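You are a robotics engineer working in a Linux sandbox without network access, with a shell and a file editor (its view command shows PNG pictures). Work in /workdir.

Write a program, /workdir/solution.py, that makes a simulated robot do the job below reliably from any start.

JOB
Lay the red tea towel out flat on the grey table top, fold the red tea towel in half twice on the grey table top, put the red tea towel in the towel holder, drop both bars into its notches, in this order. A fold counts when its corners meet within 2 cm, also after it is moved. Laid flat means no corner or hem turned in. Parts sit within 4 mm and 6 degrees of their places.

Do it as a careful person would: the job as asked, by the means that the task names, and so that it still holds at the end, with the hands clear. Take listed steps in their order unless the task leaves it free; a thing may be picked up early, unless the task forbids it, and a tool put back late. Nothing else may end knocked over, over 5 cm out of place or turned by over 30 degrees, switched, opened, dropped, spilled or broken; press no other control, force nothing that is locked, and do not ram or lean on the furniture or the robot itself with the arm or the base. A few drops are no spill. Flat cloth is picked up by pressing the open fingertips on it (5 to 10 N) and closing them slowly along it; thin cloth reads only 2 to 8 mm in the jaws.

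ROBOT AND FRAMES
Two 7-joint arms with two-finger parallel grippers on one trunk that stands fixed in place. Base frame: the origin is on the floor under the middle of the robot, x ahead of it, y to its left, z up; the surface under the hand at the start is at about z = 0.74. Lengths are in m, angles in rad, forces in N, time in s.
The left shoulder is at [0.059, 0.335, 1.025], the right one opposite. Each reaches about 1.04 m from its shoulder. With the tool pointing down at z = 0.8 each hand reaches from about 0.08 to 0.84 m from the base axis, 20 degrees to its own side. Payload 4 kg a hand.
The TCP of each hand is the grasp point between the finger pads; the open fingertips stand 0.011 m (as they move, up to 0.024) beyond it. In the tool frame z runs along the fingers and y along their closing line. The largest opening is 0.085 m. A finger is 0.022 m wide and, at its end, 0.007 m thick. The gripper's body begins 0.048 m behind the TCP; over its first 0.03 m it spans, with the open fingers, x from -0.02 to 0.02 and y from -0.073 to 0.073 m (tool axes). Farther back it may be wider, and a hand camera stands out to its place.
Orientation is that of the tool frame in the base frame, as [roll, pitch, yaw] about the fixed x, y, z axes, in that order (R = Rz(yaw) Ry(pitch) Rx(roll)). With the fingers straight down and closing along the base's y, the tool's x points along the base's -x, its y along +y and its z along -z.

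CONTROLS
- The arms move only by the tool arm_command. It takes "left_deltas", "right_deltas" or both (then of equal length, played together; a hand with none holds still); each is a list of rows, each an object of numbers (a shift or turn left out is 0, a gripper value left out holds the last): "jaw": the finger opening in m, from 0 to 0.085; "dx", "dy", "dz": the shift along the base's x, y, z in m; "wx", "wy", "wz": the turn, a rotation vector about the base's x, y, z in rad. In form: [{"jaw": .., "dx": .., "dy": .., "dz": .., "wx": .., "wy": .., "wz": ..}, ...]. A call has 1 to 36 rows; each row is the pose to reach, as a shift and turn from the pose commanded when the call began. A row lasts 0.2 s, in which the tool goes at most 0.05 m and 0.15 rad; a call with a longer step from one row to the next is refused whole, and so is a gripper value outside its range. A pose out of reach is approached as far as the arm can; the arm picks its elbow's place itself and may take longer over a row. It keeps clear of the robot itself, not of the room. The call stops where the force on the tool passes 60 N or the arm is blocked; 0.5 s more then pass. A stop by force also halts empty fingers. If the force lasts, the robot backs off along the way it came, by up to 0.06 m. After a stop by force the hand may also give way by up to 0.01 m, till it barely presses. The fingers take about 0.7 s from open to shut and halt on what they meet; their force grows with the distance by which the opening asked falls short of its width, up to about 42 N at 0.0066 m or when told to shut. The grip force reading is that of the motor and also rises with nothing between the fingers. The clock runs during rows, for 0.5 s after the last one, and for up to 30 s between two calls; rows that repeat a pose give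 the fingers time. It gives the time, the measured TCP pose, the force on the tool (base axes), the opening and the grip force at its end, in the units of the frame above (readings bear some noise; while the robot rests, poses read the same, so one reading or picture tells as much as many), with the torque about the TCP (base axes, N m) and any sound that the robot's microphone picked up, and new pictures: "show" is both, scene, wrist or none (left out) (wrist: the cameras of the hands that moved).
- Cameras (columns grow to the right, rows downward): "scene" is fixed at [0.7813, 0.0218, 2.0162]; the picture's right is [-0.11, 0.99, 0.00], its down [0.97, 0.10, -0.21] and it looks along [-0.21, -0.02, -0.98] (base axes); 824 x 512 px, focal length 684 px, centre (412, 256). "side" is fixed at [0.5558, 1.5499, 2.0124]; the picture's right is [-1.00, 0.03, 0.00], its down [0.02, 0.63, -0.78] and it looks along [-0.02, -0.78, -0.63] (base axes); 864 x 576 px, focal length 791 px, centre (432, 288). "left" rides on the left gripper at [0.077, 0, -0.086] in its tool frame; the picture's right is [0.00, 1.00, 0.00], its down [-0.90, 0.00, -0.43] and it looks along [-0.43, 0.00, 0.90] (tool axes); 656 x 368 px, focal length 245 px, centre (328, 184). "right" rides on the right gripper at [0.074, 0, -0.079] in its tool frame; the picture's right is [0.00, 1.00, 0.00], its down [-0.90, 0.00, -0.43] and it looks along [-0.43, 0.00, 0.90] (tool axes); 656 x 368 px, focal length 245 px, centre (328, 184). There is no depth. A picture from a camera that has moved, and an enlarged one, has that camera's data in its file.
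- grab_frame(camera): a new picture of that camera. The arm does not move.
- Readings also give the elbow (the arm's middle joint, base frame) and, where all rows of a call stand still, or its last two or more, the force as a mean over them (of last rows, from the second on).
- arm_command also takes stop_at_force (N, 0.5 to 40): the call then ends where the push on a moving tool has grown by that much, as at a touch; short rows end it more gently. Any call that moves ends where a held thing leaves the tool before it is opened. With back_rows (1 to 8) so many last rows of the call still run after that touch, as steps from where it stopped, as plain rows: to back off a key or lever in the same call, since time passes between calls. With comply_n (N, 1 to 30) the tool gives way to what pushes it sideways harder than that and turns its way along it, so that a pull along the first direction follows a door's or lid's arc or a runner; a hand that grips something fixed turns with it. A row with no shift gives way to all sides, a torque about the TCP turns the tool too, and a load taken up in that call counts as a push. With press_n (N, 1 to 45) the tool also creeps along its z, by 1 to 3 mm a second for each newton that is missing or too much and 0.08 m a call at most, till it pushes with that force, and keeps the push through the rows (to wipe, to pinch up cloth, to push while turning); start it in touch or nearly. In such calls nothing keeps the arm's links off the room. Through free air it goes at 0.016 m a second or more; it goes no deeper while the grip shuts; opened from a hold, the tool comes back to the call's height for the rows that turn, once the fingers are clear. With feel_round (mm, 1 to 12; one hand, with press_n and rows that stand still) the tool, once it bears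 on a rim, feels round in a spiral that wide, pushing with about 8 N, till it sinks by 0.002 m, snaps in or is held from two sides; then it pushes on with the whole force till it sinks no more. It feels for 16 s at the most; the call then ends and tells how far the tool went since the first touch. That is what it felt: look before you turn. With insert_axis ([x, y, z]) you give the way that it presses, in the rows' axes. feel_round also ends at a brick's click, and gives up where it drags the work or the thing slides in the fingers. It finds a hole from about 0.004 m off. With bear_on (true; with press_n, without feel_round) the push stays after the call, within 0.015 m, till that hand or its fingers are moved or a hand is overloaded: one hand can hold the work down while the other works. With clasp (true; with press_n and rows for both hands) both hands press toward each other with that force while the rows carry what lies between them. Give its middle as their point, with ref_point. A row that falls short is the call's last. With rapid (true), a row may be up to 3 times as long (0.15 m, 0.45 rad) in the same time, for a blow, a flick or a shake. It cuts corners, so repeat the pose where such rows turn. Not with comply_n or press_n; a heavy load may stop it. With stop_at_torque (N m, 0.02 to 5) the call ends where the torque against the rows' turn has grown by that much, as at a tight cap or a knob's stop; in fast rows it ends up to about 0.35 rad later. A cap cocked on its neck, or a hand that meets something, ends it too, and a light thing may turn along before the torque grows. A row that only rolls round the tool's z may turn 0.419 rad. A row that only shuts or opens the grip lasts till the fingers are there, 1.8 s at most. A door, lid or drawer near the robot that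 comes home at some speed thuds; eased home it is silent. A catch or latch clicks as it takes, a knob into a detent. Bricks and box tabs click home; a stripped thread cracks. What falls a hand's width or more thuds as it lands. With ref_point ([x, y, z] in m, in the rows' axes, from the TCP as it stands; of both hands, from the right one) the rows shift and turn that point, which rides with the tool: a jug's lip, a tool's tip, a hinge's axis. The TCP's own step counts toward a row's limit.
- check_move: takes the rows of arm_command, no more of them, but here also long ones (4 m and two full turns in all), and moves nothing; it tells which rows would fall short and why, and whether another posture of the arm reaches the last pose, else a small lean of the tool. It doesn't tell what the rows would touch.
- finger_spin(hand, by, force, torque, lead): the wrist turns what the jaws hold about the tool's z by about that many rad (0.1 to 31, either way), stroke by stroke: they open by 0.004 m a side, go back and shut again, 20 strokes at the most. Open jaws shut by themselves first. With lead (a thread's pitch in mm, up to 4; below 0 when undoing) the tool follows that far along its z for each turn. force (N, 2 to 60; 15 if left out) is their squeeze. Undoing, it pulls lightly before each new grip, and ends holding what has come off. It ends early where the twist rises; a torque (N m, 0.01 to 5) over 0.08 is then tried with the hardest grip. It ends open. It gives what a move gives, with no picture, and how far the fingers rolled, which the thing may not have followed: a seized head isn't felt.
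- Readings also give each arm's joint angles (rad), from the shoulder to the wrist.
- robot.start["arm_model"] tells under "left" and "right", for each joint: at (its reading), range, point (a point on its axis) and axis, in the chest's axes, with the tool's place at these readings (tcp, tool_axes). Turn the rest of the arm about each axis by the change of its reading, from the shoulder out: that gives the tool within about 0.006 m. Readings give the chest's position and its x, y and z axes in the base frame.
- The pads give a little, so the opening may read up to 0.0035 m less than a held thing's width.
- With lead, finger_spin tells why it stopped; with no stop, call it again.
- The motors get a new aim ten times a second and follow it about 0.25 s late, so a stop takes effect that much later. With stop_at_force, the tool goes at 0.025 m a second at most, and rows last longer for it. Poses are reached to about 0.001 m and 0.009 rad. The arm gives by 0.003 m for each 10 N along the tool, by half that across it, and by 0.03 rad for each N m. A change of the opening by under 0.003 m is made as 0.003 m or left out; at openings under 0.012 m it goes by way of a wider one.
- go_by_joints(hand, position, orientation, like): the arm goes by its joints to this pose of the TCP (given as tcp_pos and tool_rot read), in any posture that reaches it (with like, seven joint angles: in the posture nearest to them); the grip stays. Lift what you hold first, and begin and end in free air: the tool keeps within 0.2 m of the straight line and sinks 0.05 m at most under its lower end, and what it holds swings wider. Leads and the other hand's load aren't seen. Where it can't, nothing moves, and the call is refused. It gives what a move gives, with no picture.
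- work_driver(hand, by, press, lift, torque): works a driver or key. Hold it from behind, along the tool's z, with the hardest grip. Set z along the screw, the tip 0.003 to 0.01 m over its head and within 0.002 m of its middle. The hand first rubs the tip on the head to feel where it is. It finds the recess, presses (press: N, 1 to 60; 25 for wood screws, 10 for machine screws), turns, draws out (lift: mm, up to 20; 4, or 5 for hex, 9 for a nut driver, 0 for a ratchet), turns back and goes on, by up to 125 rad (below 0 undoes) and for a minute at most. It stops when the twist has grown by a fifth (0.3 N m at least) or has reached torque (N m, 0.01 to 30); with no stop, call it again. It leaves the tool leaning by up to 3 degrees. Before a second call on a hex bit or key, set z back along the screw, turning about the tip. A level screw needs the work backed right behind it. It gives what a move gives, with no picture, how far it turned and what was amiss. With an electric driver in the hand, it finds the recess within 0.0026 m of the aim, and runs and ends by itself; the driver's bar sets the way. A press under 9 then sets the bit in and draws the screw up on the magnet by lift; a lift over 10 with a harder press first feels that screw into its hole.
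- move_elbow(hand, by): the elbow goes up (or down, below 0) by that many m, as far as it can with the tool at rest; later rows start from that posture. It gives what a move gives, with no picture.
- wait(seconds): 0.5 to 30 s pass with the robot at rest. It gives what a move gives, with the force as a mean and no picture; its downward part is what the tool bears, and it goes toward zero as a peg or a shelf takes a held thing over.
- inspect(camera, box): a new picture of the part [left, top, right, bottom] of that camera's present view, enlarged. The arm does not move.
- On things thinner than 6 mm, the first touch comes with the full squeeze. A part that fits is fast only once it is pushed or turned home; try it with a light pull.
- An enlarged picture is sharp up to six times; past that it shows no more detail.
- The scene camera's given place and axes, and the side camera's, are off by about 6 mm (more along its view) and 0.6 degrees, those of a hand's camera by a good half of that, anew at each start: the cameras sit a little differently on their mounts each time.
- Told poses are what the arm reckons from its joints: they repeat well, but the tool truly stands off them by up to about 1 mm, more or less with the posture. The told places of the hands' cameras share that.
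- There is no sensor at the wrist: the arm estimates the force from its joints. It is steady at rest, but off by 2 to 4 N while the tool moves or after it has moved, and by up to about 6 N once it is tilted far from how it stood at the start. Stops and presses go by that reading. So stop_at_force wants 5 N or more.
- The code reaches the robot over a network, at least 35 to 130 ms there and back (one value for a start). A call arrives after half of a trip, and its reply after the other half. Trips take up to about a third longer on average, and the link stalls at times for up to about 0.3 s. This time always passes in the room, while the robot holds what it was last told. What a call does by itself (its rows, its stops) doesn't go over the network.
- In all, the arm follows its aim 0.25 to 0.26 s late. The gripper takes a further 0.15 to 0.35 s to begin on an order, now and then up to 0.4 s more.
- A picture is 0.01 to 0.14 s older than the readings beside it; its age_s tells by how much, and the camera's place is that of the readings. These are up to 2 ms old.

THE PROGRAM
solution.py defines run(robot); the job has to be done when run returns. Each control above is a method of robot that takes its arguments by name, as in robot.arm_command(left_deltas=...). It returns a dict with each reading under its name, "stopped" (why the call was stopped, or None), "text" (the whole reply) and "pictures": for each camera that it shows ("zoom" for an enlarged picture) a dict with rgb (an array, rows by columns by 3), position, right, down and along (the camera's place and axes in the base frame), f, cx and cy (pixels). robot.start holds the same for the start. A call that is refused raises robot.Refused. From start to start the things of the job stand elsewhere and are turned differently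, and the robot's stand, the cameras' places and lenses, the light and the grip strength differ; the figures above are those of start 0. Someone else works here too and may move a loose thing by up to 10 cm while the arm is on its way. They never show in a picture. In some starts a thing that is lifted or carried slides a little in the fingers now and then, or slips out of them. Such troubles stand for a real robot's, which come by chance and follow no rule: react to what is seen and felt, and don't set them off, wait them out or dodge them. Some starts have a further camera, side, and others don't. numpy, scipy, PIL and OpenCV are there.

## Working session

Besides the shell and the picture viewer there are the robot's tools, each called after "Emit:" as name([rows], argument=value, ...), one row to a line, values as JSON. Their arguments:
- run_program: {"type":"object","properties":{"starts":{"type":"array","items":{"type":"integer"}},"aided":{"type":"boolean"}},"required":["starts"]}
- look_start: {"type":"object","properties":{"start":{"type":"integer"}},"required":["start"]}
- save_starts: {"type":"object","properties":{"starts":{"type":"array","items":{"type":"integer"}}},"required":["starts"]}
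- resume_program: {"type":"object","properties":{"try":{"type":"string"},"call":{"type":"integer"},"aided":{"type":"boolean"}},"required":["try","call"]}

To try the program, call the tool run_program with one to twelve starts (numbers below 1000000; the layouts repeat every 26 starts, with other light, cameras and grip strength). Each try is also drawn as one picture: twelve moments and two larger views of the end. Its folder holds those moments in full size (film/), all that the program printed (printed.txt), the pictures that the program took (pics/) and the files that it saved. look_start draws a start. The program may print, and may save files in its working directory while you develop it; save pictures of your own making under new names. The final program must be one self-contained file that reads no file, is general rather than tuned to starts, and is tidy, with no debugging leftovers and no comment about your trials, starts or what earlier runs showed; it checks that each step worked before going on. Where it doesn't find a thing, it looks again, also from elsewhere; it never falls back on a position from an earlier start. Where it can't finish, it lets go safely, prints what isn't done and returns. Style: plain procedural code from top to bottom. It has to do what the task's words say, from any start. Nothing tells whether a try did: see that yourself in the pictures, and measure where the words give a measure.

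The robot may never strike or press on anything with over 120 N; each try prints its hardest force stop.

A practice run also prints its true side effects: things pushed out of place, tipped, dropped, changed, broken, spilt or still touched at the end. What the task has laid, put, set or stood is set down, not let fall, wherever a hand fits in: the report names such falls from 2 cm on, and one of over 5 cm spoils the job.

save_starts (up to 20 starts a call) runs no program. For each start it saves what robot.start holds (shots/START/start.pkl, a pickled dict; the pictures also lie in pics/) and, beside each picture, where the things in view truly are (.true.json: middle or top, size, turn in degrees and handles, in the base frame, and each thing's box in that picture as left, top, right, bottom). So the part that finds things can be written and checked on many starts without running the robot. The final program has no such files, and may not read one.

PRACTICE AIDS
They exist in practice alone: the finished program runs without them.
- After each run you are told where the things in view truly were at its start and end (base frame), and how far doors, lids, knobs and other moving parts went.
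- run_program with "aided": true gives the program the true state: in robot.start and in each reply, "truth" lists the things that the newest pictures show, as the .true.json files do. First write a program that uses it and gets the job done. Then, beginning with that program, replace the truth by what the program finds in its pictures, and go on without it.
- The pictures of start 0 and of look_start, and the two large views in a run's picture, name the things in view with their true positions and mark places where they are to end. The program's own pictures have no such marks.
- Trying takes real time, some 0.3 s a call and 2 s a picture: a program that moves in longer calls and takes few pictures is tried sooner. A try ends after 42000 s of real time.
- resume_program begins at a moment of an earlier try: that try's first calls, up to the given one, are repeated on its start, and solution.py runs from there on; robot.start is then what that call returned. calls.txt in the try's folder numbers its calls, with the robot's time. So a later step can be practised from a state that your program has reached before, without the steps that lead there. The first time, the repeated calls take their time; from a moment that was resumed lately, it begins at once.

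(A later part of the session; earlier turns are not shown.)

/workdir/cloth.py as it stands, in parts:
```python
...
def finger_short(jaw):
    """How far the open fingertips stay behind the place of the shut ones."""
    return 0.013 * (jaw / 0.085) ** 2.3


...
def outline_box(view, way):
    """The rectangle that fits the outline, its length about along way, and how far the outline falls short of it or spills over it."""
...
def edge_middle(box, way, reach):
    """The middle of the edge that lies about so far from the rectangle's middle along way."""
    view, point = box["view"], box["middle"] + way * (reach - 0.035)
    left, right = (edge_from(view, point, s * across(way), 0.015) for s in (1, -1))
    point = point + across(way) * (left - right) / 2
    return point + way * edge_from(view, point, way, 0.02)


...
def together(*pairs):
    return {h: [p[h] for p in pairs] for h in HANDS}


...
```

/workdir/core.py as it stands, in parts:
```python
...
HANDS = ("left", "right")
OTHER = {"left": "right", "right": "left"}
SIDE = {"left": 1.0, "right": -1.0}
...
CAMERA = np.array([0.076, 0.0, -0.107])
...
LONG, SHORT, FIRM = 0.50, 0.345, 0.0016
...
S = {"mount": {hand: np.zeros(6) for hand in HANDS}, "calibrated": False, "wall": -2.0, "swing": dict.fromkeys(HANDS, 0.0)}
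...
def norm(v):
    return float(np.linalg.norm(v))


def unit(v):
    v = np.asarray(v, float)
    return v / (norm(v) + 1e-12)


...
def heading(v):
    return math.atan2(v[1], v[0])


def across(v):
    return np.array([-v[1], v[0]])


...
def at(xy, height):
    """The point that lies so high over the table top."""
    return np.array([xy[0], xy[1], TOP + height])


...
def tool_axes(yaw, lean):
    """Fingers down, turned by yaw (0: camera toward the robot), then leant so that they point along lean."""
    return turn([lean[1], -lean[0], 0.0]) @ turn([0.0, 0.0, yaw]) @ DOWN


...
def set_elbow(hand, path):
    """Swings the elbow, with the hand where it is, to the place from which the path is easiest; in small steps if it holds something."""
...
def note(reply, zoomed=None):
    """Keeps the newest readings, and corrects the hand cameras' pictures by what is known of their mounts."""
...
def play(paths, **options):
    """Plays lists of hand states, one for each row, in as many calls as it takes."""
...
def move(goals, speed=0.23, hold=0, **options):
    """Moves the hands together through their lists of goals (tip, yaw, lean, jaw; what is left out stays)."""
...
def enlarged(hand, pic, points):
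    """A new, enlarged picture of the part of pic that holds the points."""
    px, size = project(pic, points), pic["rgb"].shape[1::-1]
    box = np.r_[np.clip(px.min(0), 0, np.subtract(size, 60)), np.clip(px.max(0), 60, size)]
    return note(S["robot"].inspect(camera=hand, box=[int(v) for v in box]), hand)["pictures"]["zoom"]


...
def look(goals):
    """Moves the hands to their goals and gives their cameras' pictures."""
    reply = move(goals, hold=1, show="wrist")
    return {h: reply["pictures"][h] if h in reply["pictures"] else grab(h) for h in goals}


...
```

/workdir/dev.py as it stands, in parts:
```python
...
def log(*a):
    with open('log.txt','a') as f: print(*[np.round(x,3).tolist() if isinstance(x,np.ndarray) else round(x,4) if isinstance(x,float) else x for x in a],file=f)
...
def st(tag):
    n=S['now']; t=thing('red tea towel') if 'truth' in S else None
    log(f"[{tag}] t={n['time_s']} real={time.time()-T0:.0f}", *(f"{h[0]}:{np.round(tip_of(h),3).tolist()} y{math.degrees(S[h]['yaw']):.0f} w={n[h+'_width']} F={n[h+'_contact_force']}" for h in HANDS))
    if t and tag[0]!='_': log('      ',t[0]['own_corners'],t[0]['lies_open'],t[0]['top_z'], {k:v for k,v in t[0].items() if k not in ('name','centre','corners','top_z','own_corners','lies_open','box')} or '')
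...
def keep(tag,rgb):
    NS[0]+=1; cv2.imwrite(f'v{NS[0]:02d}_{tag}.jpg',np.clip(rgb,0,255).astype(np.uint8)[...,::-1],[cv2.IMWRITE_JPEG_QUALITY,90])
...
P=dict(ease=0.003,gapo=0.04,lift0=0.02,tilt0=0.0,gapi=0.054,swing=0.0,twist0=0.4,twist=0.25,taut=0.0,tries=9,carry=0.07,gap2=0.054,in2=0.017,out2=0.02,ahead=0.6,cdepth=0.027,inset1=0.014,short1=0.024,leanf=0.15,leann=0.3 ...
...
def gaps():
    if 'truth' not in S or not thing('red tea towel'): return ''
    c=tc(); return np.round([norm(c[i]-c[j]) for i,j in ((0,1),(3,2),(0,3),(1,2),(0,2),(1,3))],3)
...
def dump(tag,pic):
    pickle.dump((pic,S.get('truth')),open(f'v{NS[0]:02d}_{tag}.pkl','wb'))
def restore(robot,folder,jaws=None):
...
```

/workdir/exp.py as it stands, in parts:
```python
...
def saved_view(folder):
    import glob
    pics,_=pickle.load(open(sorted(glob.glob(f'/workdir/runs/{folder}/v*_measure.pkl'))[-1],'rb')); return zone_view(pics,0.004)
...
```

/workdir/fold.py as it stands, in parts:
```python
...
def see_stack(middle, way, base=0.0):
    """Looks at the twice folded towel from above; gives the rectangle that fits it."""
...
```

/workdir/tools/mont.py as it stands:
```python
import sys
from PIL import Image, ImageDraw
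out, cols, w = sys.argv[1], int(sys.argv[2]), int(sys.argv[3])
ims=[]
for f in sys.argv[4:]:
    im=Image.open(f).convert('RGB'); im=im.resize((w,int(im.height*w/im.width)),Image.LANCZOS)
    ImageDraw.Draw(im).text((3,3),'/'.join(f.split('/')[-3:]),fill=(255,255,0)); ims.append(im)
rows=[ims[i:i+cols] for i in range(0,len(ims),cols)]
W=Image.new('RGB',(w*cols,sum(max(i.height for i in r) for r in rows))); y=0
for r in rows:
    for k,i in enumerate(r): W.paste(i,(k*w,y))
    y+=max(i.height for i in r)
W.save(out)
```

```bash
cd /workdir; for s in 0 7 18; do echo == $s; grep -v "force on the tool" runs/045_start$s/log.txt | awk '/^\[survey/{buf=""} {buf=buf"\n"$0} /FLAT/{f=1; print buf; next} f{print} /FOLD2/{exit}' | cut -c1-230 | head -48; done
```

```text
== 0

[survey] t=258.7 real=3865 l:[0.501, 0.37, 1.103] y90 w=0.0851 F=[0.0, 0.1, 0.2] r:[0.495, 0.053, 1.102] y270 w=0.0851 F=[-0.1, -0.1, -1.0]
       [[0.404, -0.059, 0.741], [0.752, -0.024, 0.741], [0.719, 0.451, 0.755], [0.378, 0.435, 0.741]] 0.99 0.755 
spread 1.0248
box [0.566, 0.198] 93.0 0.4968 0.3548 0.0112 0.0038 [0.016, 0.004, 0.003, 0.005] [0.503, 0.361] free 1.0
gaps [0.35, 0.342, 0.495, 0.476, 0.6, 0.592]
box [0.566, 0.198] 92.9 0.4951 0.3538 0.0111 0.0039 [0.016, 0.003, 0.001, 0.004] [0.501, 0.36] free 1.0
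FLAT
[shut] t=269.4 real=3954 l:[0.556, 0.429, 0.742] y93 w=0.0026 F=[0.2, -2.7, 8.4] r:[0.578, -0.031, 0.742] y273 w=0.0023 F=[-2.6, 1.5, 8.0]
       [[0.433, -0.057, 0.741], [0.734, -0.025, 0.741], [0.693, 0.458, 0.755], [0.405, 0.437, 0.741]] 0.87 0.761 
[hang] t=272.2 real=3983 l:[0.565, 0.442, 0.946] y91 w=0.0023 F=[0.1, -0.5, -0.6] r:[0.565, -0.016, 0.944] y270 w=0.0023 F=[-0.8, 0.6, -0.9]
       [[0.567, -0.036, 0.795], [0.572, -0.009, 0.769], [0.564, 0.474, 0.808], [0.552, 0.456, 0.809]] 0.13 0.955 
[taut] t=274.9 real=4008 l:[0.564, 0.451, 0.945] y90 w=0.0023 F=[0.6, -5.1, -1.1] r:[0.564, -0.025, 0.944] y270 w=0.0023 F=[0.1, 3.8, -1.0]
       [[0.563, -0.036, 0.795], [0.568, -0.007, 0.77], [0.572, 0.474, 0.806], [0.567, 0.454, 0.802]] 0.07 0.955 
span 0.4757
[over] t=278.3 real=4042 l:[0.194, 0.452, 0.82] y90 w=0.0023 F=[0.2, -4.8, -1.3] r:[0.196, -0.023, 0.82] y270 w=0.0023 F=[-0.2, 3.9, -2.0]
       [[0.185, -0.033, 0.672], [0.188, -0.006, 0.647], [0.195, 0.475, 0.678], [0.185, 0.458, 0.678]] 0.08 0.832 
[laid] t=281.4 real=4080 l:[0.533, 0.45, 0.749] y90 w=0.0023 F=[0.5, -3.5, 1.0] r:[0.533, -0.023, 0.749] y270 w=0.0023 F=[-1.0, 3.0, -0.8]
       [[0.385, -0.036, 0.743], [0.372, -0.01, 0.761], [0.389, 0.474, 0.741], [0.385, 0.454, 0.742]] 0.49 0.762 
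FOLD1
[survey] t=286.0 real=4107 l:[0.5, 0.37, 1.103] y90 w=0.0848 F=[0.2, 0.1, -0.2] r:[0.495, 0.054, 1.103] y270 w=0.0851 F=[-0.7, -1.3, 0.0]
       [[0.386, -0.028, 0.744], [0.372, -0.002, 0.761], [0.391, 0.479, 0.741], [0.386, 0.46, 0.742]] 0.51 0.764 
box [0.459, 0.221] 88.8 0.506 0.177 0.0147 0.0093 [0.0, 0.021, 0.008, 0.012] [0.515, 0.192] free 1.0
gaps [0.034, 0.02, 0.488, 0.482, 0.507, 0.463]
box [0.46, 0.221] 88.8 0.5041 0.1761 0.0144 0.0084 [0.001, 0.019, 0.007, 0.013] [0.512, 0.191] free 1.0
spots [0.384, 0.224] [0.53, 0.218]
   elbow right -0.489 0.3547 0.307 3.2 None
   elbow left 0.536 -0.3198 -0.318 3.1 None
   elbow left 0.106 -0.5068 -0.471 2.4 None
   tight 0.0197 6 9
   tight 0.0208 0 14
[shut] t=310.4 real=4294 l:[0.53, 0.217, 0.743] y179 w=0.0036 F=[-2.0, -2.0, 7.4] r:[0.387, 0.226, 0.743] y359 w=0.0089 F=[0.8, -1.2, 7.9]
       [[0.399, -0.005, 0.745], [0.383, 0.02, 0.761], [0.4, 0.461, 0.741], [0.39, 0.439, 0.741]] 0.47 0.767 
   tight 0.0143 1 3
[fold2] t=311.8 real=4343 l:[0.529, 0.223, 0.806] y180 w=0.0036 F=[0.9, -2.2, -0.1] r:[0.382, 0.22, 0.804] y360 w=0.0079 F=[-0.2, 1.3, -1.0]
       [[0.406, 0.021, 0.745], [0.39, 0.046, 0.761], [0.392, 0.442, 0.741], [0.379, 0.418, 0.741]] 0.42 0.825 
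gaps [0.034, 0.027, 0.398, 0.397, 0.421, 0.373]
   tight 0.0291 13 13
[fold2] t=315.2 real=4435 l:[0.541, 0.324, 1.0] y180 w=0.0036 F=[1.3, -0.5, 0.3] r:[0.396, 0.324, 1.0] y360 w=0.0079 F=[0.4, 1.8, -1.7]
       [[0.427, 0.326, 0.767], [0.405, 0.329, 0.787], [0.417, 0.344, 0.749], [0.388, 0.334, 0.788]] 0.06 1.018 
gaps [0.03, 0.05, 0.045, 0.043, 0.027, 0.018]
   tight 0.0291 9 15
[fold2] t=318.9 real=4534 l:[0.557, -0.017, 0.754] y180 w=0.0033 F=[-0.2, -0.9, 4.6] r:[0.411, -0.016, 0.752] y360 w=0.0079 F=[0.2, -0.1, -2.2]
       [[0.454, 0.196, 0.744], [0.43, 0.187, 0.741], [0.437, 0.235, 0.741], [0.406, 0.202, 0.741]] 0.28 0.774 
gaps [0.026, 0.045, 0.048, 0.049, 0.043, 0.028]
   tight 0.0271 5 11
   elbow left -0.834 -0.0861 -0.096 3.5 None
FOLD2
== 7

[survey] t=185.9 real=2734 l:[0.5, 0.188, 1.103] y90 w=0.0848 F=[0.9, -0.1, 0.0] r:[0.5, -0.123, 1.103] y270 w=0.0852 F=[1.0, 0.3, 1.1]
       [[0.728, -0.212, 0.748], [0.381, -0.207, 0.755], [0.378, 0.281, 0.741], [0.727, 0.266, 0.746]] 0.99 0.755 
spread 1.0282
box [0.552, 0.032] 90.0 0.4964 0.3563 0.0053 0.0031 [0.001, 0.008, 0.007, 0.005] [0.502, 0.362] free 1.0
gaps [0.347, 0.349, 0.478, 0.488, 0.605, 0.586]
box [0.552, 0.032] 90.1 0.4939 0.355 0.0049 0.0043 [0.001, 0.003, 0.006, 0.005] [0.501, 0.362] free 1.0
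FLAT
[shut] t=199.7 real=2884 l:[0.555, 0.263, 0.742] y90 w=0.0024 F=[-0.3, -0.6, 8.0] r:[0.556, -0.197, 0.742] y270 w=0.0032 F=[1.2, -0.5, 7.2]
       [[0.702, -0.218, 0.747], [0.404, -0.208, 0.755], [0.407, 0.285, 0.741], [0.705, 0.267, 0.745]] 0.88 0.762 
[hang] t=202.4 real=2954 l:[0.551, 0.259, 0.944] y90 w=0.0024 F=[0.2, -0.1, 0.0] r:[0.55, -0.195, 0.945] y270 w=0.0032 F=[-0.3, -0.2, 1.8]
       [[0.56, -0.22, 0.801], [0.533, -0.205, 0.799], [0.549, 0.284, 0.799], [0.556, 0.257, 0.787]] 0.14 0.961 
[taut] t=205.7 real=3056 l:[0.551, 0.27, 0.944] y90 w=0.0024 F=[-0.2, -3.6, -0.2] r:[0.55, -0.205, 0.945] y270 w=0.0032 F=[0.9, 3.3, 0.9]
       [[0.557, -0.222, 0.8], [0.533, -0.201, 0.793], [0.559, 0.287, 0.799], [0.565, 0.258, 0.788]] 0.09 0.961 
span 0.4751
[over] t=209.0 real=3165 l:[0.194, 0.269, 0.82] y90 w=0.0024 F=[-0.3, -1.4, 0.3] r:[0.195, -0.205, 0.821] y270 w=0.0032 F=[-0.9, 2.0, 1.8]
       [[0.211, -0.224, 0.679], [0.19, -0.202, 0.666], [0.19, 0.288, 0.679], [0.197, 0.259, 0.661]] 0.09 0.838 
[laid] t=212.8 real=3269 l:[0.532, 0.268, 0.751] y90 w=0.0024 F=[-0.9, -1.8, 0.2] r:[0.532, -0.204, 0.749] y270 w=0.0032 F=[-1.1, 1.1, 1.3]
       [[0.391, -0.223, 0.748], [0.379, -0.2, 0.758], [0.389, 0.288, 0.741], [0.379, 0.262, 0.75]] 0.47 0.766 
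FOLD1
   elbow right -0.539 0.0418 0.028 2.3 None
[survey] t=219.6 real=3333 l:[0.5, 0.189, 1.103] y90 w=0.0852 F=[1.1, 0.8, 0.5] r:[0.499, -0.124, 1.103] y270 w=0.0852 F=[-0.1, 1.1, 0.5]
       [[0.391, -0.22, 0.749], [0.378, -0.197, 0.758], [0.389, 0.288, 0.741], [0.379, 0.263, 0.75]] 0.49 0.761 
box [0.461, 0.033] 89.5 0.5071 0.1736 0.0119 0.005 [0.003, 0.017, 0.007, 0.012] [0.514, 0.181] free 1.0
gaps [0.028, 0.028, 0.483, 0.485, 0.508, 0.46]
box [0.461, 0.033] 89.5 0.5048 0.1716 0.0116 0.005 [0.002, 0.016, 0.008, 0.012] [0.512, 0.18] free 1.0
spots [0.393, 0.034] [0.529, 0.033]
   elbow left -0.005 -0.413 -0.384 1.7 None
   elbow right -0.394 -0.0059 0.009 1.8 None
   tight 0.01 6 9
   tight 0.0114 3 14
[shut] t=242.5 real=3624 l:[0.53, 0.031, 0.744] y179 w=0.0076 F=[-1.5, 0.7, 8.4] r:[0.394, 0.035, 0.743] y360 w=0.0024 F=[-1.4, -0.9, 8.2]
       [[0.392, -0.198, 0.748], [0.379, -0.175, 0.757], [0.392, 0.264, 0.745], [0.385, 0.244, 0.75]] 0.46 0.765 
   tight 0.0063 1 3
[fold2] t=244.9 real=3670 l:[0.527, 0.035, 0.805] y180 w=0.0032 F=[-0.5, -0.4, -1.4] r:[0.392, 0.032, 0.806] y360 w=0.0024 F=[1.7, 1.2, 2.4]
       [[0.401, -0.174, 0.748], [0.388, -0.151, 0.757], [0.38, 0.246, 0.747], [0.376, 0.232, 0.748]] 0.41 0.824 
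gaps [0.028, 0.015, 0.407, 0.397, 0.421, 0.383]
   tight 0.0232 9 17
[fold2] t=248.9 real=3788 l:[0.54, 0.289, 1.0] y180 w=0.0032 F=[0.3, -0.1, -0.6] r:[0.404, 0.29, 1.001] y360 w=0.0024 F=[1.6, -0.6, 2.1]
       [[0.534, 0.259, 0.741], [0.401, 0.298, 0.788], [0.391, 0.309, 0.775], [0.452, 0.318, 0.742]] 0.08 1.016 
gaps [0.146, 0.07, 0.101, 0.02, 0.155, 0.072]
   elbow right -0.531 -0.6645 -0.679 1.6 None
   tight 0.0219 0 15
[fold2] t=254.1 real=3910 l:[0.556, -0.05, 0.752] y180 w=0.0032 F=[-0.7, -0.2, 1.2] r:[0.42, -0.05, 0.752] y360 w=0.0024 F=[0.2, 1.3, 2.0]
       [[0.541, 0.163, 0.744], [0.394, 0.125, 0.741], [0.403, 0.18, 0.741], [0.497, 0.177, 0.741]] 0.3 0.775 
gaps [0.152, 0.094, 0.046, 0.056, 0.139, 0.115]
   tight 0.0242 0 11
   elbow left -0.677 -0.1082 -0.115 3.1 None
== 18

[survey] t=182.6 real=2511 l:[0.593, 0.368, 1.103] y90 w=0.0853 F=[-0.5, -0.5, 0.1] r:[0.559, 0.031, 1.1] y270 w=0.0853 F=[0.1, 0.8, -0.3]
       [[0.502, -0.059, 0.746], [0.832, -0.014, 0.756], [0.822, 0.458, 0.747], [0.472, 0.436, 0.741]] 0.99 0.756 
spread 1.0308
box [0.662, 0.202] 93.6 0.4983 0.3562 0.0102 0.0049 [0.014, 0.002, 0.002, 0.006] [0.505, 0.362] free 1.0
gaps [0.333, 0.351, 0.496, 0.472, 0.608, 0.576]
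box [0.662, 0.202] 93.5 0.4976 0.3552 0.01 0.005 [0.014, 0.001, 0.0, 0.006] [0.504, 0.362] free 1.0
FLAT
[shut] t=197.1 real=2711 l:[0.651, 0.434, 0.742] y94 w=0.0027 F=[-0.3, 0.7, 7.5] r:[0.678, -0.029, 0.742] y273 w=0.0085 F=[-1.9, 1.0, 8.9]
       [[0.528, -0.056, 0.746], [0.812, -0.015, 0.756], [0.797, 0.463, 0.746], [0.498, 0.439, 0.741]] 0.88 0.76 
[hang] t=199.1 real=2744 l:[0.659, 0.442, 0.943] y90 w=0.0027 F=[2.1, -0.1, -0.2] r:[0.661, -0.018, 0.942] y270 w=0.0085 F=[-0.4, 1.4, -1.3]
       [[0.659, -0.038, 0.792], [0.684, -0.01, 0.802], [0.656, 0.468, 0.798], [0.66, 0.452, 0.798]] 0.15 0.957 
[taut] t=202.2 real=2792 l:[0.66, 0.45, 0.943] y90 w=0.0027 F=[-0.1, -3.4, -0.1] r:[0.66, -0.027, 0.944] y270 w=0.0085 F=[-0.6, 3.7, -0.5]
       [[0.658, -0.037, 0.795], [0.684, -0.009, 0.803], [0.661, 0.469, 0.797], [0.663, 0.455, 0.797]] 0.09 0.958 
span 0.4771
[over] t=205.1 real=2833 l:[0.388, 0.45, 0.821] y90 w=0.0027 F=[1.5, -3.1, -1.2] r:[0.388, -0.025, 0.82] y270 w=0.0085 F=[-0.2, 1.8, 0.9]
       [[0.381, -0.037, 0.671], [0.405, -0.008, 0.677], [0.383, 0.469, 0.675], [0.386, 0.457, 0.674]] 0.09 0.835 
[laid] t=207.5 real=2874 l:[0.626, 0.45, 0.749] y90 w=0.0027 F=[0.4, -2.9, -0.2] r:[0.626, -0.025, 0.749] y270 w=0.0085 F=[-1.3, 2.0, 0.9]
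       [[0.479, -0.039, 0.748], [0.466, -0.022, 0.741], [0.482, 0.469, 0.746], [0.469, 0.455, 0.741]] 0.47 0.767 
FOLD1
[survey] t=212.5 real=2931 l:[0.593, 0.368, 1.104] y90 w=0.0853 F=[-0.2, 0.1, 0.3] r:[0.558, 0.03, 1.098] y270 w=0.0853 F=[-0.1, -0.1, 0.3]
       [[0.48, -0.042, 0.749], [0.467, -0.025, 0.741], [0.484, 0.465, 0.746], [0.471, 0.45, 0.741]] 0.48 0.767 
box [0.553, 0.21] 89.8 0.5074 0.1706 0.0087 0.0068 [0.001, 0.012, 0.003, 0.012] [0.512, 0.179] free 1.0
gaps [0.023, 0.02, 0.492, 0.49, 0.507, 0.475]
box [0.553, 0.211] 89.8 0.5049 0.1691 0.0085 0.0077 [0.003, 0.011, 0.004, 0.012] [0.511, 0.179] free 1.0
spots [0.485, 0.212] [0.619, 0.21]
   elbow right -0.375 0.2642 0.227 2.8 None
   elbow left 0.401 0.0001 -0.002 1.9 None
   elbow right -0.134 0.08 0.047 1.2 None
[shut] t=230.0 real=3155 l:[0.62, 0.411, 0.84] y180 w=0.0544 F=[0.7, 0.9, 0.4] r:[0.487, 0.213, 0.743] y360 w=0.0099 F=[0.0, 1.1, 8.4]
       [[0.459, -0.018, 0.749], [0.45, -0.003, 0.741], [0.465, 0.444, 0.746], [0.454, 0.429, 0.741]] 0.46 0.767 
[lifted] t=231.4 real=3196 l:[0.62, 0.411, 0.839] y180 w=0.0544 F=[0.6, 0.8, 0.4] r:[0.483, 0.21, 0.748] y360 w=0.0099 F=[0.7, 1.4, 0.3]
       [[0.459, -0.02, 0.749], [0.45, -0.004, 0.741], [0.463, 0.441, 0.746], [0.451, 0.425, 0.741]] 0.46 0.767 
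   tight 0.0127 9 9
   tight 0.0119 0 14
[shut] t=243.4 real=3504 l:[0.62, 0.21, 0.742] y180 w=0.0048 F=[0.3, -0.7, 8.2] r:[0.483, 0.21, 0.748] y360 w=0.0099 F=[0.7, 1.3, -0.1]
       [[0.472, -0.02, 0.749], [0.462, -0.004, 0.741], [0.491, 0.438, 0.746], [0.477, 0.423, 0.741]] 0.46 0.768 
   tight 0.0124 0 3
[fold2] t=244.7 real=3532 l:[0.617, 0.211, 0.806] y180 w=0.0048 F=[2.4, -1.4, -0.9] r:[0.486, 0.211, 0.81] y360 w=0.0099 F=[-1.3, 0.5, 0.1]
       [[0.472, 0.001, 0.75], [0.463, 0.016, 0.741], [0.491, 0.418, 0.745], [0.476, 0.403, 0.741]] 0.41 0.825 
gaps [0.02, 0.022, 0.402, 0.403, 0.417, 0.387]
   tight 0.0208 0 13
[fold2] t=248.1 real=3588 l:[0.631, 0.323, 1.0] y180 w=0.0044 F=[0.8, 0.4, 0.4] r:[0.496, 0.323, 1.0] y360 w=0.0095 F=[-0.7, -0.1, -1.6]
       [[0.487, 0.324, 0.764], [0.591, 0.296, 0.741], [0.605, 0.335, 0.741], [0.494, 0.328, 0.785]] 0.07 1.014 
gaps [0.11, 0.12, 0.022, 0.041, 0.121, 0.111]
   elbow right -0.429 -0.5919 -0.602 1.6 None
   tight 0.022 9 15
[fold2] t=253.5 real=3664 l:[0.646, -0.017, 0.753] y180 w=0.0044 F=[1.4, 0.6, 1.1] r:[0.513, -0.017, 0.752] y360 w=0.0099 F=[0.1, 0.8, 0.0]
```

```bash
cd /workdir; cat > tools/f1scan.py <<'EOF'
import sys,ast,re,glob,numpy as np
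for r in sorted(glob.glob('runs/0*_start*')):
    try: L=open(r+'/log.txt').read().split('\n')
    except: continue
    for j,l in enumerate(L):
        if l.startswith('FLAT'):
            def C(k):
                s=L[k+1].strip(); 
                return np.array(ast.literal_eval(s[:s.index(']]')+2])) if s.startswith('[[') else None
            sv=[k for k in range(j) if L[k].startswith('[survey')][-1]; c=C(sv)
            b=[L[k] for k in range(j) if L[k].startswith('box')][-1]
            mid=np.array(ast.literal_eval(b[4:b.index(']')+1])); a,ln,br=map(float,b.split(']')[1].split()[:3])
            w=np.array([np.cos(np.radians(a)),np.sin(np.radians(a))]); n=np.array([-w[1],w[0]])
            if c is None: continue
            own=np.c_[ln/2-np.abs((c[:,:2]-mid)@w),br/2-np.abs((c[:,:2]-mid)@n),c[:,2]-.741]*1000
            far=((c[:,:2]-mid)@n<0)
            print(r[5:],'flat',ln,br,' '.join(('F' if f else 'n')+str(o.round().astype(int).tolist()).replace(' ','') for o,f in zip(own,far)))
            e=[k for k in range(j,len(L)) if L[k].startswith('FOLD1')]
            if not e: continue
            e=e[0]; sh=[k for k in range(j,e) if L[k].startswith('[shut')][-1]
            sv=[k for k in range(e,len(L)) if L[k].startswith('[survey')]
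            if not sv: continue
            sv=sv[0]; c=C(sv); b=[L[k] for k in range(sv,min(sv+8,len(L))) if L[k].startswith('box')][-1]
            d=lambda i,k:((c[i]-c[k])*1000).round().astype(int).tolist()
            print('      w',re.findall(r'w=([0-9.]+)',L[sh]),'fold1',b.split(']')[1].split()[1:5],'c1-c0',d(1,0),'c2-c3',d(2,3),'d02',round(np.linalg.norm(c[0]-c[2]),3),'d13',round(np.linalg.norm(c[1]-c[3]),3))
EOF
python3 tools/f1scan.py
```

```text
024_start13 flat 0.4901 0.3582 F[0,2,7] n[4,5,7] n[-1,3,0] F[3,5,13]
      w ['0.0036', '0.0024'] fold1 ['0.4938', '0.179', '0.0074', '0.0064'] c1-c0 [-3, -8, 3] c2-c3 [-3, -2, 1] d02 0.497 d13 0.487
024_start18 flat 0.495 0.3573 F[0,3,7] n[7,9,0] n[1,7,6] F[7,1,10]
      w ['0.0027', '0.0027'] fold1 ['0.4979', '0.1779', '0.006', '0.0058'] c1-c0 [0, 12, -1] c2-c3 [3, 0, 7] d02 0.497 d13 0.485
024_start3 flat 0.4902 0.3599 F[1,12,16] n[6,14,8] n[-1,7,0] F[16,5,2]
      w ['0.0043', '0.0036'] fold1 ['0.4907', '0.1786', '0.0078', '0.0076'] c1-c0 [6, 11, 10] c2-c3 [-7, 3, 2] d02 0.493 d13 0.479
024_start4 flat 0.4926 0.3584 n[-1,2,0] F[5,14,16] F[5,18,15] n[-1,7,0]
      w ['0.0025', '0.0039'] fold1 ['0.4935', '0.1784', '0.008', '0.0069'] c1-c0 [10, -1, 0] c2-c3 [-2, -4, -2] d02 0.496 d13 0.491
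024_start9 flat 0.493 0.3557 n[-2,5,5] F[11,14,14] F[2,4,7] n[7,6,0]
      w ['0.0043', '0.0032'] fold1 ['0.5', '0.1771', '0.0113', '0.0063'] c1-c0 [-7, -7, -12] c2-c3 [1, -16, 2] d02 0.502 d13 0.479
028_start11 flat 0.4936 0.3572 F[1,0,6] n[8,17,2] n[0,6,0] F[9,6,14]
      w ['0.004', '0.0032'] fold1 ['0.4948', '0.1776', '0.0076', '0.0076'] c1-c0 [8, -13, 4] c2-c3 [-1, -2, 1] d02 0.498 d13 0.483
028_start18 flat 0.4914 0.3552 n[2,1,4] F[5,5,7] F[0,8,9] n[7,7,8]
      w ['0.0024', '0.0024'] fold1 ['0.494', '0.1775', '0.0078', '0.0064'] c1-c0 [4, 0, -8] c2-c3 [-1, 14, -11] d02 0.496 d13 0.482
028_start7 flat 0.4913 0.3572 F[4,7,11] n[13,7,6] n[-4,2,0] F[7,16,0]
      w ['0.0024', '0.0024'] fold1 ['0.4949', '0.1761', '0.0076', '0.0076'] c1-c0 [2, 15, 9] c2-c3 [-8, 7, 2] d02 0.497 d13 0.475
028_start9 flat 0.4928 0.3571 F[2,-2,2] n[7,8,0] n[1,3,3] F[3,7,13]
030_start13 flat 0.4919 0.3556 n[-2,2,5] F[12,4,7] F[1,4,11] n[2,4,0]
      w ['0.0033', '0.0033'] fold1 ['0.494', '0.1785', '0.0082', '0.0062'] c1-c0 [4, -6, -4] c2-c3 [0, -5, -2] d02 0.497 d13 0.486
030_start18 flat 0.4929 0.3572 F[6,2,8] n[2,4,0] n[-7,6,0] F[14,-2,5]
      w ['0.0024', '0.0027'] fold1 ['0.5049', '0.1795', '0.0153', '0.0112'] c1-c0 [-3, 16, -4] c2-c3 [27, 22, -4] d02 0.513 d13 0.475
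030_start3 flat 0.4909 0.3598 n[-2,4,0] F[6,14,15] F[3,14,15] n[3,9,16]
      w ['0.0032', '0.0024'] fold1 ['0.4939', '0.1784', '0.0069', '0.0067'] c1-c0 [2, 2, -1] c2-c3 [-3, 9, -18] d02 0.497 d13 0.486
030_start7 flat 0.4903 0.3538 F[1,0,9] n[-2,6,5] n[-1,2,2] F[17,11,10]
      w ['0.0024', '0.0024'] fold1 ['0.5', '0.1744', '0.0121', '0.0074'] c1-c0 [-1, 9, 1] c2-c3 [8, 16, -3] d02 0.501 d13 0.476
030_start9 flat 0.4938 0.3537 n[1,5,9] F[14,-2,7] F[1,-1,5] n[-3,7,0]
      w ['0.0029', '0.0022'] fold1 ['0.4962', '0.1771', '0.0076', '0.0061'] c1-c0 [1, -5, -11] c2-c3 [1, -2, -1] d02 0.496 d13 0.489
045_start0 flat 0.4951 0.3538 n[-1,2,0] F[16,2,0] F[3,11,14] n[1,1,0]
      w ['0.0026', '0.0023'] fold1 ['0.5041', '0.1761', '0.0144', '0.0084'] c1-c0 [-14, 26, 17] c2-c3 [5, 19, -1] d02 0.507 d13 0.463
045_start18 flat 0.4976 0.3552 n[-2,2,5] F[23,21,15] F[3,2,6] n[4,2,0]
      w ['0.0027', '0.0085'] fold1 ['0.5049', '0.1691', '0.0085', '0.0077'] c1-c0 [-13, 17, -8] c2-c3 [13, 15, 5] d02 0.507 d13 0.475
045_start4 flat 0.495 0.3522 n[-1,7,0] F[19,3,14] F[-5,2,10] n[3,-1,5]
045_start7 flat 0.4939 0.355 F[3,2,7] n[8,6,14] n[-2,4,0] F[13,2,5]
      w ['0.0024', '0.0032'] fold1 ['0.5048', '0.1716', '0.0116', '0.005'] c1-c0 [-13, 23, 9] c2-c3 [10, 25, -9] d02 0.508 d13 0.46
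```

```bash
cd /workdir; cp solution.py tools/solution_045.py; cp cloth.py tools/cloth_045.py; cp fold.py tools/fold_045.py
cat >> exp.py <<'EOF'
def next_variant():
    q=open('/workdir/queue.txt').read().strip().split('\n'); open('/workdir/queue.txt','w').write('\n'.join(q[1:])+'\n')
    log('VARIANT',q[0]); P.update(eval('dict('+q[0]+')'))
def hang_test(box):
    middle, way, table = box["middle"], box["way"], S["table"]
    outer = "left" if table["middle"] > -0.03 else "right"
    inner, out = OTHER[outer], -across(way)
    spots = {h: edge_middle(box, side, box["breadth"] / 2) - side * P["in2"] for h, side in ((outer, out), (inner, -out))}
    log("spots", spots[inner], spots[outer])
    yaws = {outer: heading(out) + math.pi, inner: heading(out) + math.pi - SIDE[inner] * math.pi}
    leans = {outer: -out * P["tilt0"], inner: out * 0.0}
    move({h: {"tip": at(spots[h] + SIDE[h] * way * aside, 0.1), "yaw": yaws[h], "lean": leans[h], "jaw": P["gap2"]} for h, aside in ((inner, 0.0), (outer, 0.2))})
    S["swing"][outer] = P["swing"]
    for hand in HANDS: set_elbow(hand, [S[hand]])
    gap=P['gap2']; goals={}
    for hand, xy in spots.items():
        low = 0.008 - finger_short(gap) + 0.011 * math.sin(norm(leans[hand]))
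        goals[hand] = [{"tip": at(xy, 0.06)}, {"tip": at(xy, 0.02)}, {"tip": at(xy, low)}]
    move(goals, speed=0.18)
    ks=list(np.linspace(1,0,P['rows'])[1:]); n=len(ks)//2
    play({h: [{**S[h], "jaw": gap * k} for k in [1.0] * 6 + ks[:n]] for h in spots}, press_n=P['push2']); jw(inner,'half')
    play({h: [{**S[h], "jaw": gap * k} for k in ks[n:] + [0.0]] for h in spots}, press_n=P['push2']); jw(inner,'shut'); st('shut')
    start, span = (spots["left"] + spots["right"]) / 2, norm(spots["left"] - spots["right"])
    for height in (0.07,0.26):
        move({h: {"tip": at(start,height) + [(span if h == outer else -span) / 2, 0.0, 0.0], "yaw": yaws[h] - heading(out), "lean": (leans[h][0],-SIDE[h] * P['twist'])} for h in HANDS},speed=0.15,hold=2)
        st('hang'); log('gaps',gaps()); jw(inner,'hang')
def jw(h,tag): keep(tag,note(S['robot'].inspect(camera=h,box=[218,126,438,250]))['pictures']['zoom']['rgb'])
EOF
cat > solution.py <<'EOF'
for f in ('core','find','cloth','fold','bars','main','dev','exp'): exec(open(f'/workdir/{f}.py').read())
def run(robot):
    restore(robot,'030_start13'); P.update(rows=8,tilt0=0.15,swing=-0.5,twist=0.25); next_variant()
    try:
        hang_test(outline_box(saved_view('030_start13'),[0,1.]))
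    except (Trouble,Retry) as why: log('TROUBLE',why)
EOF
cat > queue.txt <<'EOF'
gap2=0.08,rows=11
gap2=0.046
EOF
python3 tools/names.py core.py find.py cloth.py fold.py bars.py main.py dev.py exp.py solution.py; cat tools/last.sh
```

```text
unused: ['BOX13', 'START', 'begin', 'drop_bars', 'find_holder', 'find_zone', 'first_fold', 'fold2_pose', 'hem_x', 'into_holder', 'lay_flat', 'level_yaw', 'lift_look', 'on_plane', 'ridge', 'rise_of', 'scoop', 'second_fold', 'see_stack', 'set_table', 'snap', 'tryit']
cd /workdir; date; d=$(ls -td runs/0* | head -1); echo $d; tail -n +4 $d/log.txt | grep -v -E "${3:-^   tight}" | cut -c1-200; python3 tools/mont.py /tmp/m.jpg ${1:-4} ${2:-450} $d/v*.jpg
```

Emit:
resume_program(try="030_start13", call=64, aided=true)

```text
start 13: the program ran to its end; ended at 230 s after 13 calls; force stops 0; side effects: red towel is still touched; picture: runs/046_start13/film.png
truly, at the start (base frame, m): red tea towel middle [0.476, 0.128, 0.765], its own corners [[0.43, 0.209, 0.746], [0.386, 0.098, 0.741], [0.46, 0.003, 0.782], [0.596, 0.232, 0.741]], 19% lying open; grey table top top [0.628, -0.024, 0.74], turned -90.0 degrees; towel holder top [0.568, -0.324, 0.748], turned -90.0 degrees; dark wooden bar middle [0.334, -0.237, 0.751], turned 6.0 degrees; dark wooden bar middle [0.403, -0.319, 0.751], turned -180.0 degrees; towel holder middle [0.568, -0.324, 0.77], turned -90.0 degrees
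truly, at the end (base frame, m): red tea towel middle [0.449, 0.19, 0.9], its own corners [[0.362, 0.2, 0.784], [0.374, 0.197, 0.787], [0.387, 0.193, 0.772], [0.372, 0.193, 0.791]], 5% lying open; grey table top top [0.628, -0.024, 0.74], turned -90.0 degrees; towel holder top [0.568, -0.324, 0.748], turned -90.0 degrees; dark wooden bar middle [0.334, -0.237, 0.751], turned 6.0 degrees; dark wooden bar middle [0.403, -0.319, 0.751], turned -180.0 degrees
```

```bash
cd /workdir; bash tools/last.sh 2 700
```

```text
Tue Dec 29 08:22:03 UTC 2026
runs/046_start13
VARIANT gap2=0.08,rows=11
box [0.456, 0.19] 90.0 0.4936 0.1783 0.0079 0.0062 [0.001, 0.008, 0.003, 0.004] [0.501, 0.19] free 1.0
spots [0.379, 0.189] [0.522, 0.189]
   elbow right -0.466 0.379 0.328 4.1 None
   elbow left 0.414 -0.2312 -0.206 2.6 None
   elbow left 0.19 -0.4236 -0.393 2.3 None
[shut] t=225.8 real=224 l:[0.523, 0.188, 0.744] y180 w=0.0057 F=[-0.3, 0.1, 8.3] r:[0.38, 0.191, 0.744] y360 w=0.0072 F=[-1.5, -0.9, 7.9]
       [[0.375, 0.403, 0.754], [0.38, 0.398, 0.751], [0.377, -0.021, 0.741], [0.377, -0.016, 0.743]] 0.43 0.774 
[hang] t=227.7 real=252 l:[0.521, 0.189, 0.807] y180 w=0.0057 F=[0.4, -1.3, -0.4] r:[0.377, 0.187, 0.803] y360 w=0.0039 F=[-1.2, -0.4, -0.4]
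       [[0.368, 0.38, 0.754], [0.372, 0.375, 0.751], [0.374, -0.004, 0.741], [0.371, 0.006, 0.741]] 0.39 0.834 
gaps [0.007, 0.01, 0.374, 0.379, 0.384, 0.369]
[hang] t=230.3 real=284 l:[0.522, 0.189, 1.0] y180 w=0.0057 F=[-0.7, 0.2, -0.8] r:[0.379, 0.19, 1.0] y360 w=0.0036 F=[-2.2, 1.6, -1.5]
       [[0.361, 0.203, 0.784], [0.373, 0.198, 0.787], [0.386, 0.193, 0.772], [0.371, 0.194, 0.791]] 0.05 1.029 
gaps [0.013, 0.024, 0.015, 0.02, 0.029, 0.006]
```

View /tmp/m.jpg

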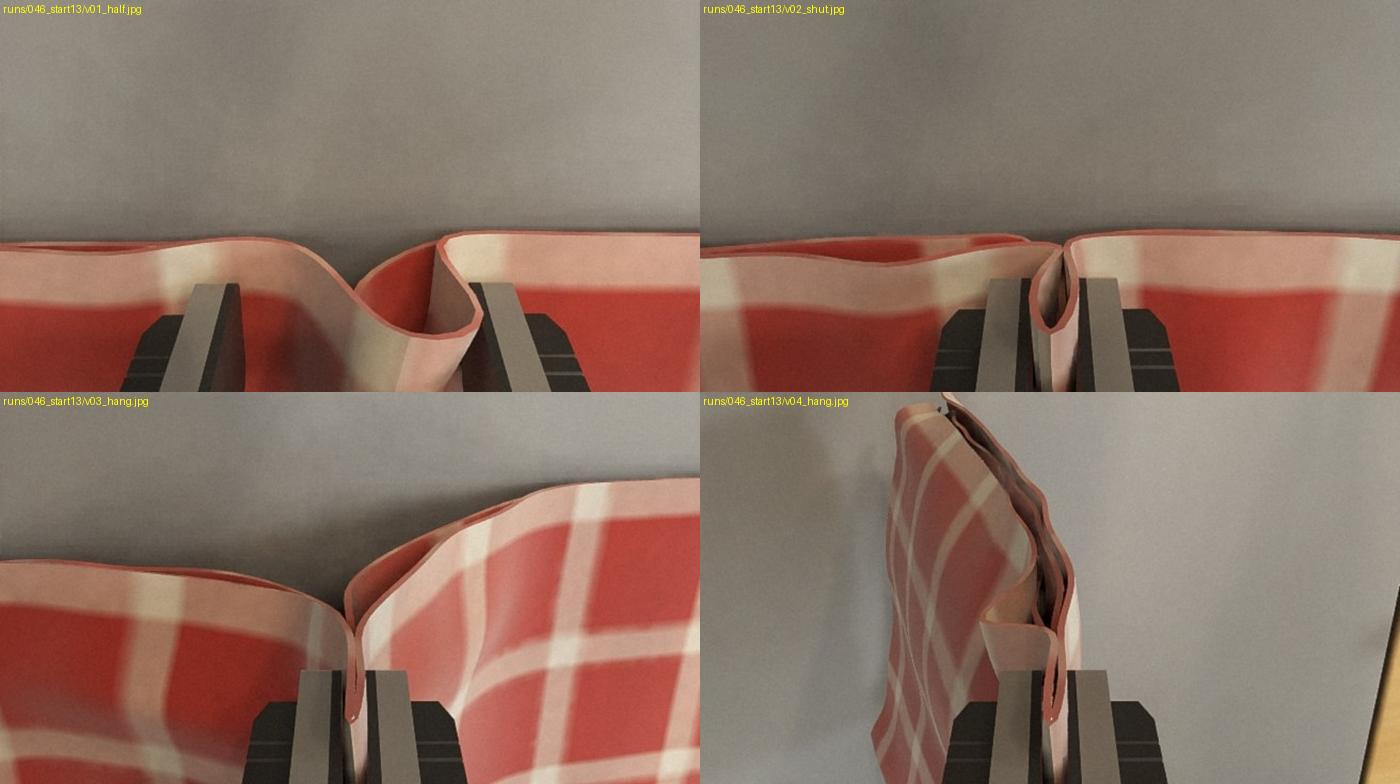

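Emit:
resume_program(try="030_start13", call=64, aided=true)

```text
start 13: the program ran to its end; ended at 230 s after 13 calls; force stops 0; side effects: red towel is still touched; picture: runs/047_start13/film.png
truly, at the start (base frame, m): red tea towel middle [0.476, 0.128, 0.765], its own corners [[0.43, 0.209, 0.746], [0.386, 0.098, 0.741], [0.46, 0.003, 0.782], [0.596, 0.232, 0.741]], 19% lying open; grey table top top [0.628, -0.024, 0.74], turned -90.0 degrees; towel holder top [0.568, -0.324, 0.748], turned -90.0 degrees; dark wooden bar middle [0.334, -0.237, 0.751], turned 6.0 degrees; dark wooden bar middle [0.403, -0.319, 0.751], turned -180.0 degrees; towel holder middle [0.568, -0.324, 0.77], turned -90.0 degrees
truly, at the end (base frame, m): red tea towel middle [0.468, 0.19, 0.875], its own corners [[0.367, 0.193, 0.771], [0.474, 0.231, 0.742], [0.433, 0.149, 0.741], [0.385, 0.188, 0.767]], 8% lying open; grey table top top [0.628, -0.024, 0.74], turned -90.0 degrees; towel holder top [0.568, -0.324, 0.748], turned -90.0 degrees; dark wooden bar middle [0.334, -0.237, 0.751], turned 6.0 degrees; dark wooden bar middle [0.403, -0.319, 0.751], turned -180.0 degrees
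```

```bash
cd /workdir; cp /tmp/m.jpg /tmp/m46.jpg; bash tools/last.sh 2 700
```

```text
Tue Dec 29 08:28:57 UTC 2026
runs/047_start13
VARIANT gap2=0.046
box [0.456, 0.19] 90.0 0.4936 0.1783 0.0079 0.0062 [0.001, 0.008, 0.003, 0.004] [0.501, 0.19] free 1.0
spots [0.379, 0.189] [0.522, 0.189]
   elbow right -0.466 0.379 0.326 3.4 None
   elbow left 0.414 -0.2311 -0.222 2.5 None
   elbow left 0.182 -0.4316 -0.405 2.4 None
[shut] t=225.9 real=221 l:[0.522, 0.187, 0.743] y180 w=0.0063 F=[-1.0, -0.2, 9.2] r:[0.381, 0.191, 0.744] y360 w=0.0048 F=[-0.7, 1.2, 8.5]
       [[0.372, 0.418, 0.753], [0.382, 0.42, 0.749], [0.372, -0.036, 0.741], [0.372, -0.032, 0.743]] 0.46 0.763 
[hang] t=227.7 real=241 l:[0.521, 0.19, 0.806] y180 w=0.0033 F=[0.2, -1.0, -0.2] r:[0.377, 0.186, 0.804] y360 w=0.0024 F=[-1.4, -0.8, -0.3]
       [[0.363, 0.397, 0.75], [0.378, 0.405, 0.749], [0.374, -0.025, 0.741], [0.374, -0.02, 0.743]] 0.44 0.821 
gaps [0.017, 0.005, 0.417, 0.43, 0.422, 0.425]
[hang] t=230.2 real=274 l:[0.521, 0.189, 0.999] y180 w=0.0033 F=[-0.3, 0.0, -0.7] r:[0.379, 0.189, 0.999] y360 w=0.0024 F=[-1.5, 1.7, -0.9]
       [[0.368, 0.191, 0.771], [0.474, 0.231, 0.742], [0.433, 0.149, 0.741], [0.39, 0.198, 0.769]] 0.08 1.014 
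gaps [0.117, 0.071, 0.023, 0.092, 0.083, 0.094]
```

```bash
cd /workdir
python3 - <<'EOF'
import re
s=open('/workdir/exp.py').read()
i=s.index("    start, span = (spots[\"left\"] + spots[\"right\"]) / 2, norm(spots[\"left\"] - spots[\"right\"])\n    for height"); j=s.index("def jw(")
s=s[:i]+'''    if P['crush']:
        move({h:{'tip':S[h]['tip']+[0,0,0.003]} for h in HANDS},hold=2); st('_eased')
        move({h:[{'jaw':0.012},{},{'jaw':0.0},{},{}] for h in HANDS}); st('crushed'); jw(inner,'crushed')
    start, span = (spots["left"] + spots["right"]) / 2, norm(spots["left"] - spots["right"])
    end = np.array([max(start[0], min(S["holder"][0] - 0.03, 0.58)), np.clip(-0.05 if outer == "left" else -0.22, table["middle"] - 0.23, table["middle"] - 0.04)])
    aside = start[0] - end[0]; top=P['top']
    points = [(at(start, height), 0.0) for height in (0.07, 0.17, top)]
    points += [(at(end + [aside * part, y], height), ahead) for part, y, height, ahead in
               ((0.6, 0.34, top, P['ahead']), (0.5, 0.25, top-0.06, P['ahead']), (0.3, 0.13, 0.1, 0.7*P['ahead']+0.3*P['last']), (0.0, 0.04, 0.025, P['last']), (0.0, 0.02, 0.014, P['last']))]
    legs = [{h: {"tip": point + [(span if h == outer else -span) / 2, 0.0, 0.0], "yaw": yaws[h] - heading(out), "lean": (0.0, ahead - SIDE[h] * P['twist'])}
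             for h in HANDS} for point, ahead in points]
    for part in (legs[:1], legs[1:4], legs[4:]):
        move(together(*part), speed=0.15); st("fold2"); log("gaps", gaps()); jw(inner,'f2')
    move({h: [{"jaw": 0.03}, {}, {}, {}, {"tip": S[h]["tip"]-0.05*tool_axes(S[h]['yaw'],S[h]['lean'])[:,2]}, {"tip": at(S[h]["tip"][:2] + [0.0, SIDE[h] * 0.25 * (h == outer)], 0.12),'lean':(0,0)}] for h in HANDS})
    S["swing"][outer] = 0.0; st('free'); log('gaps',gaps())
    move({h: {"tip": at([table["front"] + 0.05, y], 0.2), "yaw": math.pi, "lean": (0.0, 0.0)} for h, y in (("left", max(end[1], -0.1) + 0.42), ("right", end[1] - 0.2 * (outer == "right")))})
    box=see_stack(end + [0.0, LONG / 4], np.array([0.0, -1.0])); st('stack')
    corner=box['middle']-box['way']*box['length']/2-across(box['way'])*box['breadth']/2
    side_look(corner)
def side_look(corner):
    axes=tool_axes(math.pi*0.75,(0.0,0.0))
    for yaw,lean in ((2*math.pi-0.7,(0.0,0.0)),):
        axes=tool_axes(yaw,lean); ray=axes@unit([-1.0,0,1.0]); tip=at(corner,0)+ray*0.15/ray[2]-axes@CAMERA
        pic=look({'left':{'tip':tip,'yaw':yaw,'lean':lean,'jaw':0.085}})['left']
        z=enlarged('left',pic,[at(corner+[a,b],0.0) for a in (-.05,.05) for b in (-.05,.05)]); keep('corner',z['rgb']); dump('corner',z)
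'''+s[j:]
open('/workdir/exp.py','w').write(s)
EOF
sed -i "s/P.update(rows=8,/P.update(crush=0,top=0.25,last=0.3,rows=11,gap2=0.08,/" solution.py
cat > queue.txt <<'EOF'
crush=1
push2=15,gap2=0.084
EOF
python3 tools/names.py core.py find.py cloth.py fold.py bars.py main.py dev.py exp.py solution.py | grep -v unused
```

```text
(no output)
```

Emit:
resume_program(try="030_start13", call=64, aided=true)

```text
start 13: the program ran to its end; ended at 270 s after 25 calls; force stops 0; side effects: none; picture: runs/048_start13/film.png
truly, at the start (base frame, m): red tea towel middle [0.476, 0.128, 0.765], its own corners [[0.43, 0.209, 0.746], [0.386, 0.098, 0.741], [0.46, 0.003, 0.782], [0.596, 0.232, 0.741]], 19% lying open; grey table top top [0.628, -0.024, 0.74], turned -90.0 degrees; towel holder top [0.568, -0.324, 0.748], turned -90.0 degrees; dark wooden bar middle [0.334, -0.237, 0.751], turned 6.0 degrees; dark wooden bar middle [0.403, -0.319, 0.751], turned -180.0 degrees; towel holder middle [0.568, -0.324, 0.77], turned -90.0 degrees
truly, at the end (base frame, m): red tea towel middle [0.531, 0.073, 0.744], its own corners [[0.439, 0.187, 0.763], [0.448, 0.185, 0.753], [0.468, 0.204, 0.751], [0.451, 0.165, 0.75]], 27% lying open; grey table top top [0.628, -0.024, 0.74], turned -90.0 degrees; towel holder top [0.568, -0.324, 0.748], turned -90.0 degrees; dark wooden bar middle [0.334, -0.237, 0.751], turned 6.0 degrees; dark wooden bar middle [0.403, -0.319, 0.751], turned -180.0 degrees; scrap dish middle [0.393, 0.584, 0.751], turned -90.0 degrees
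```

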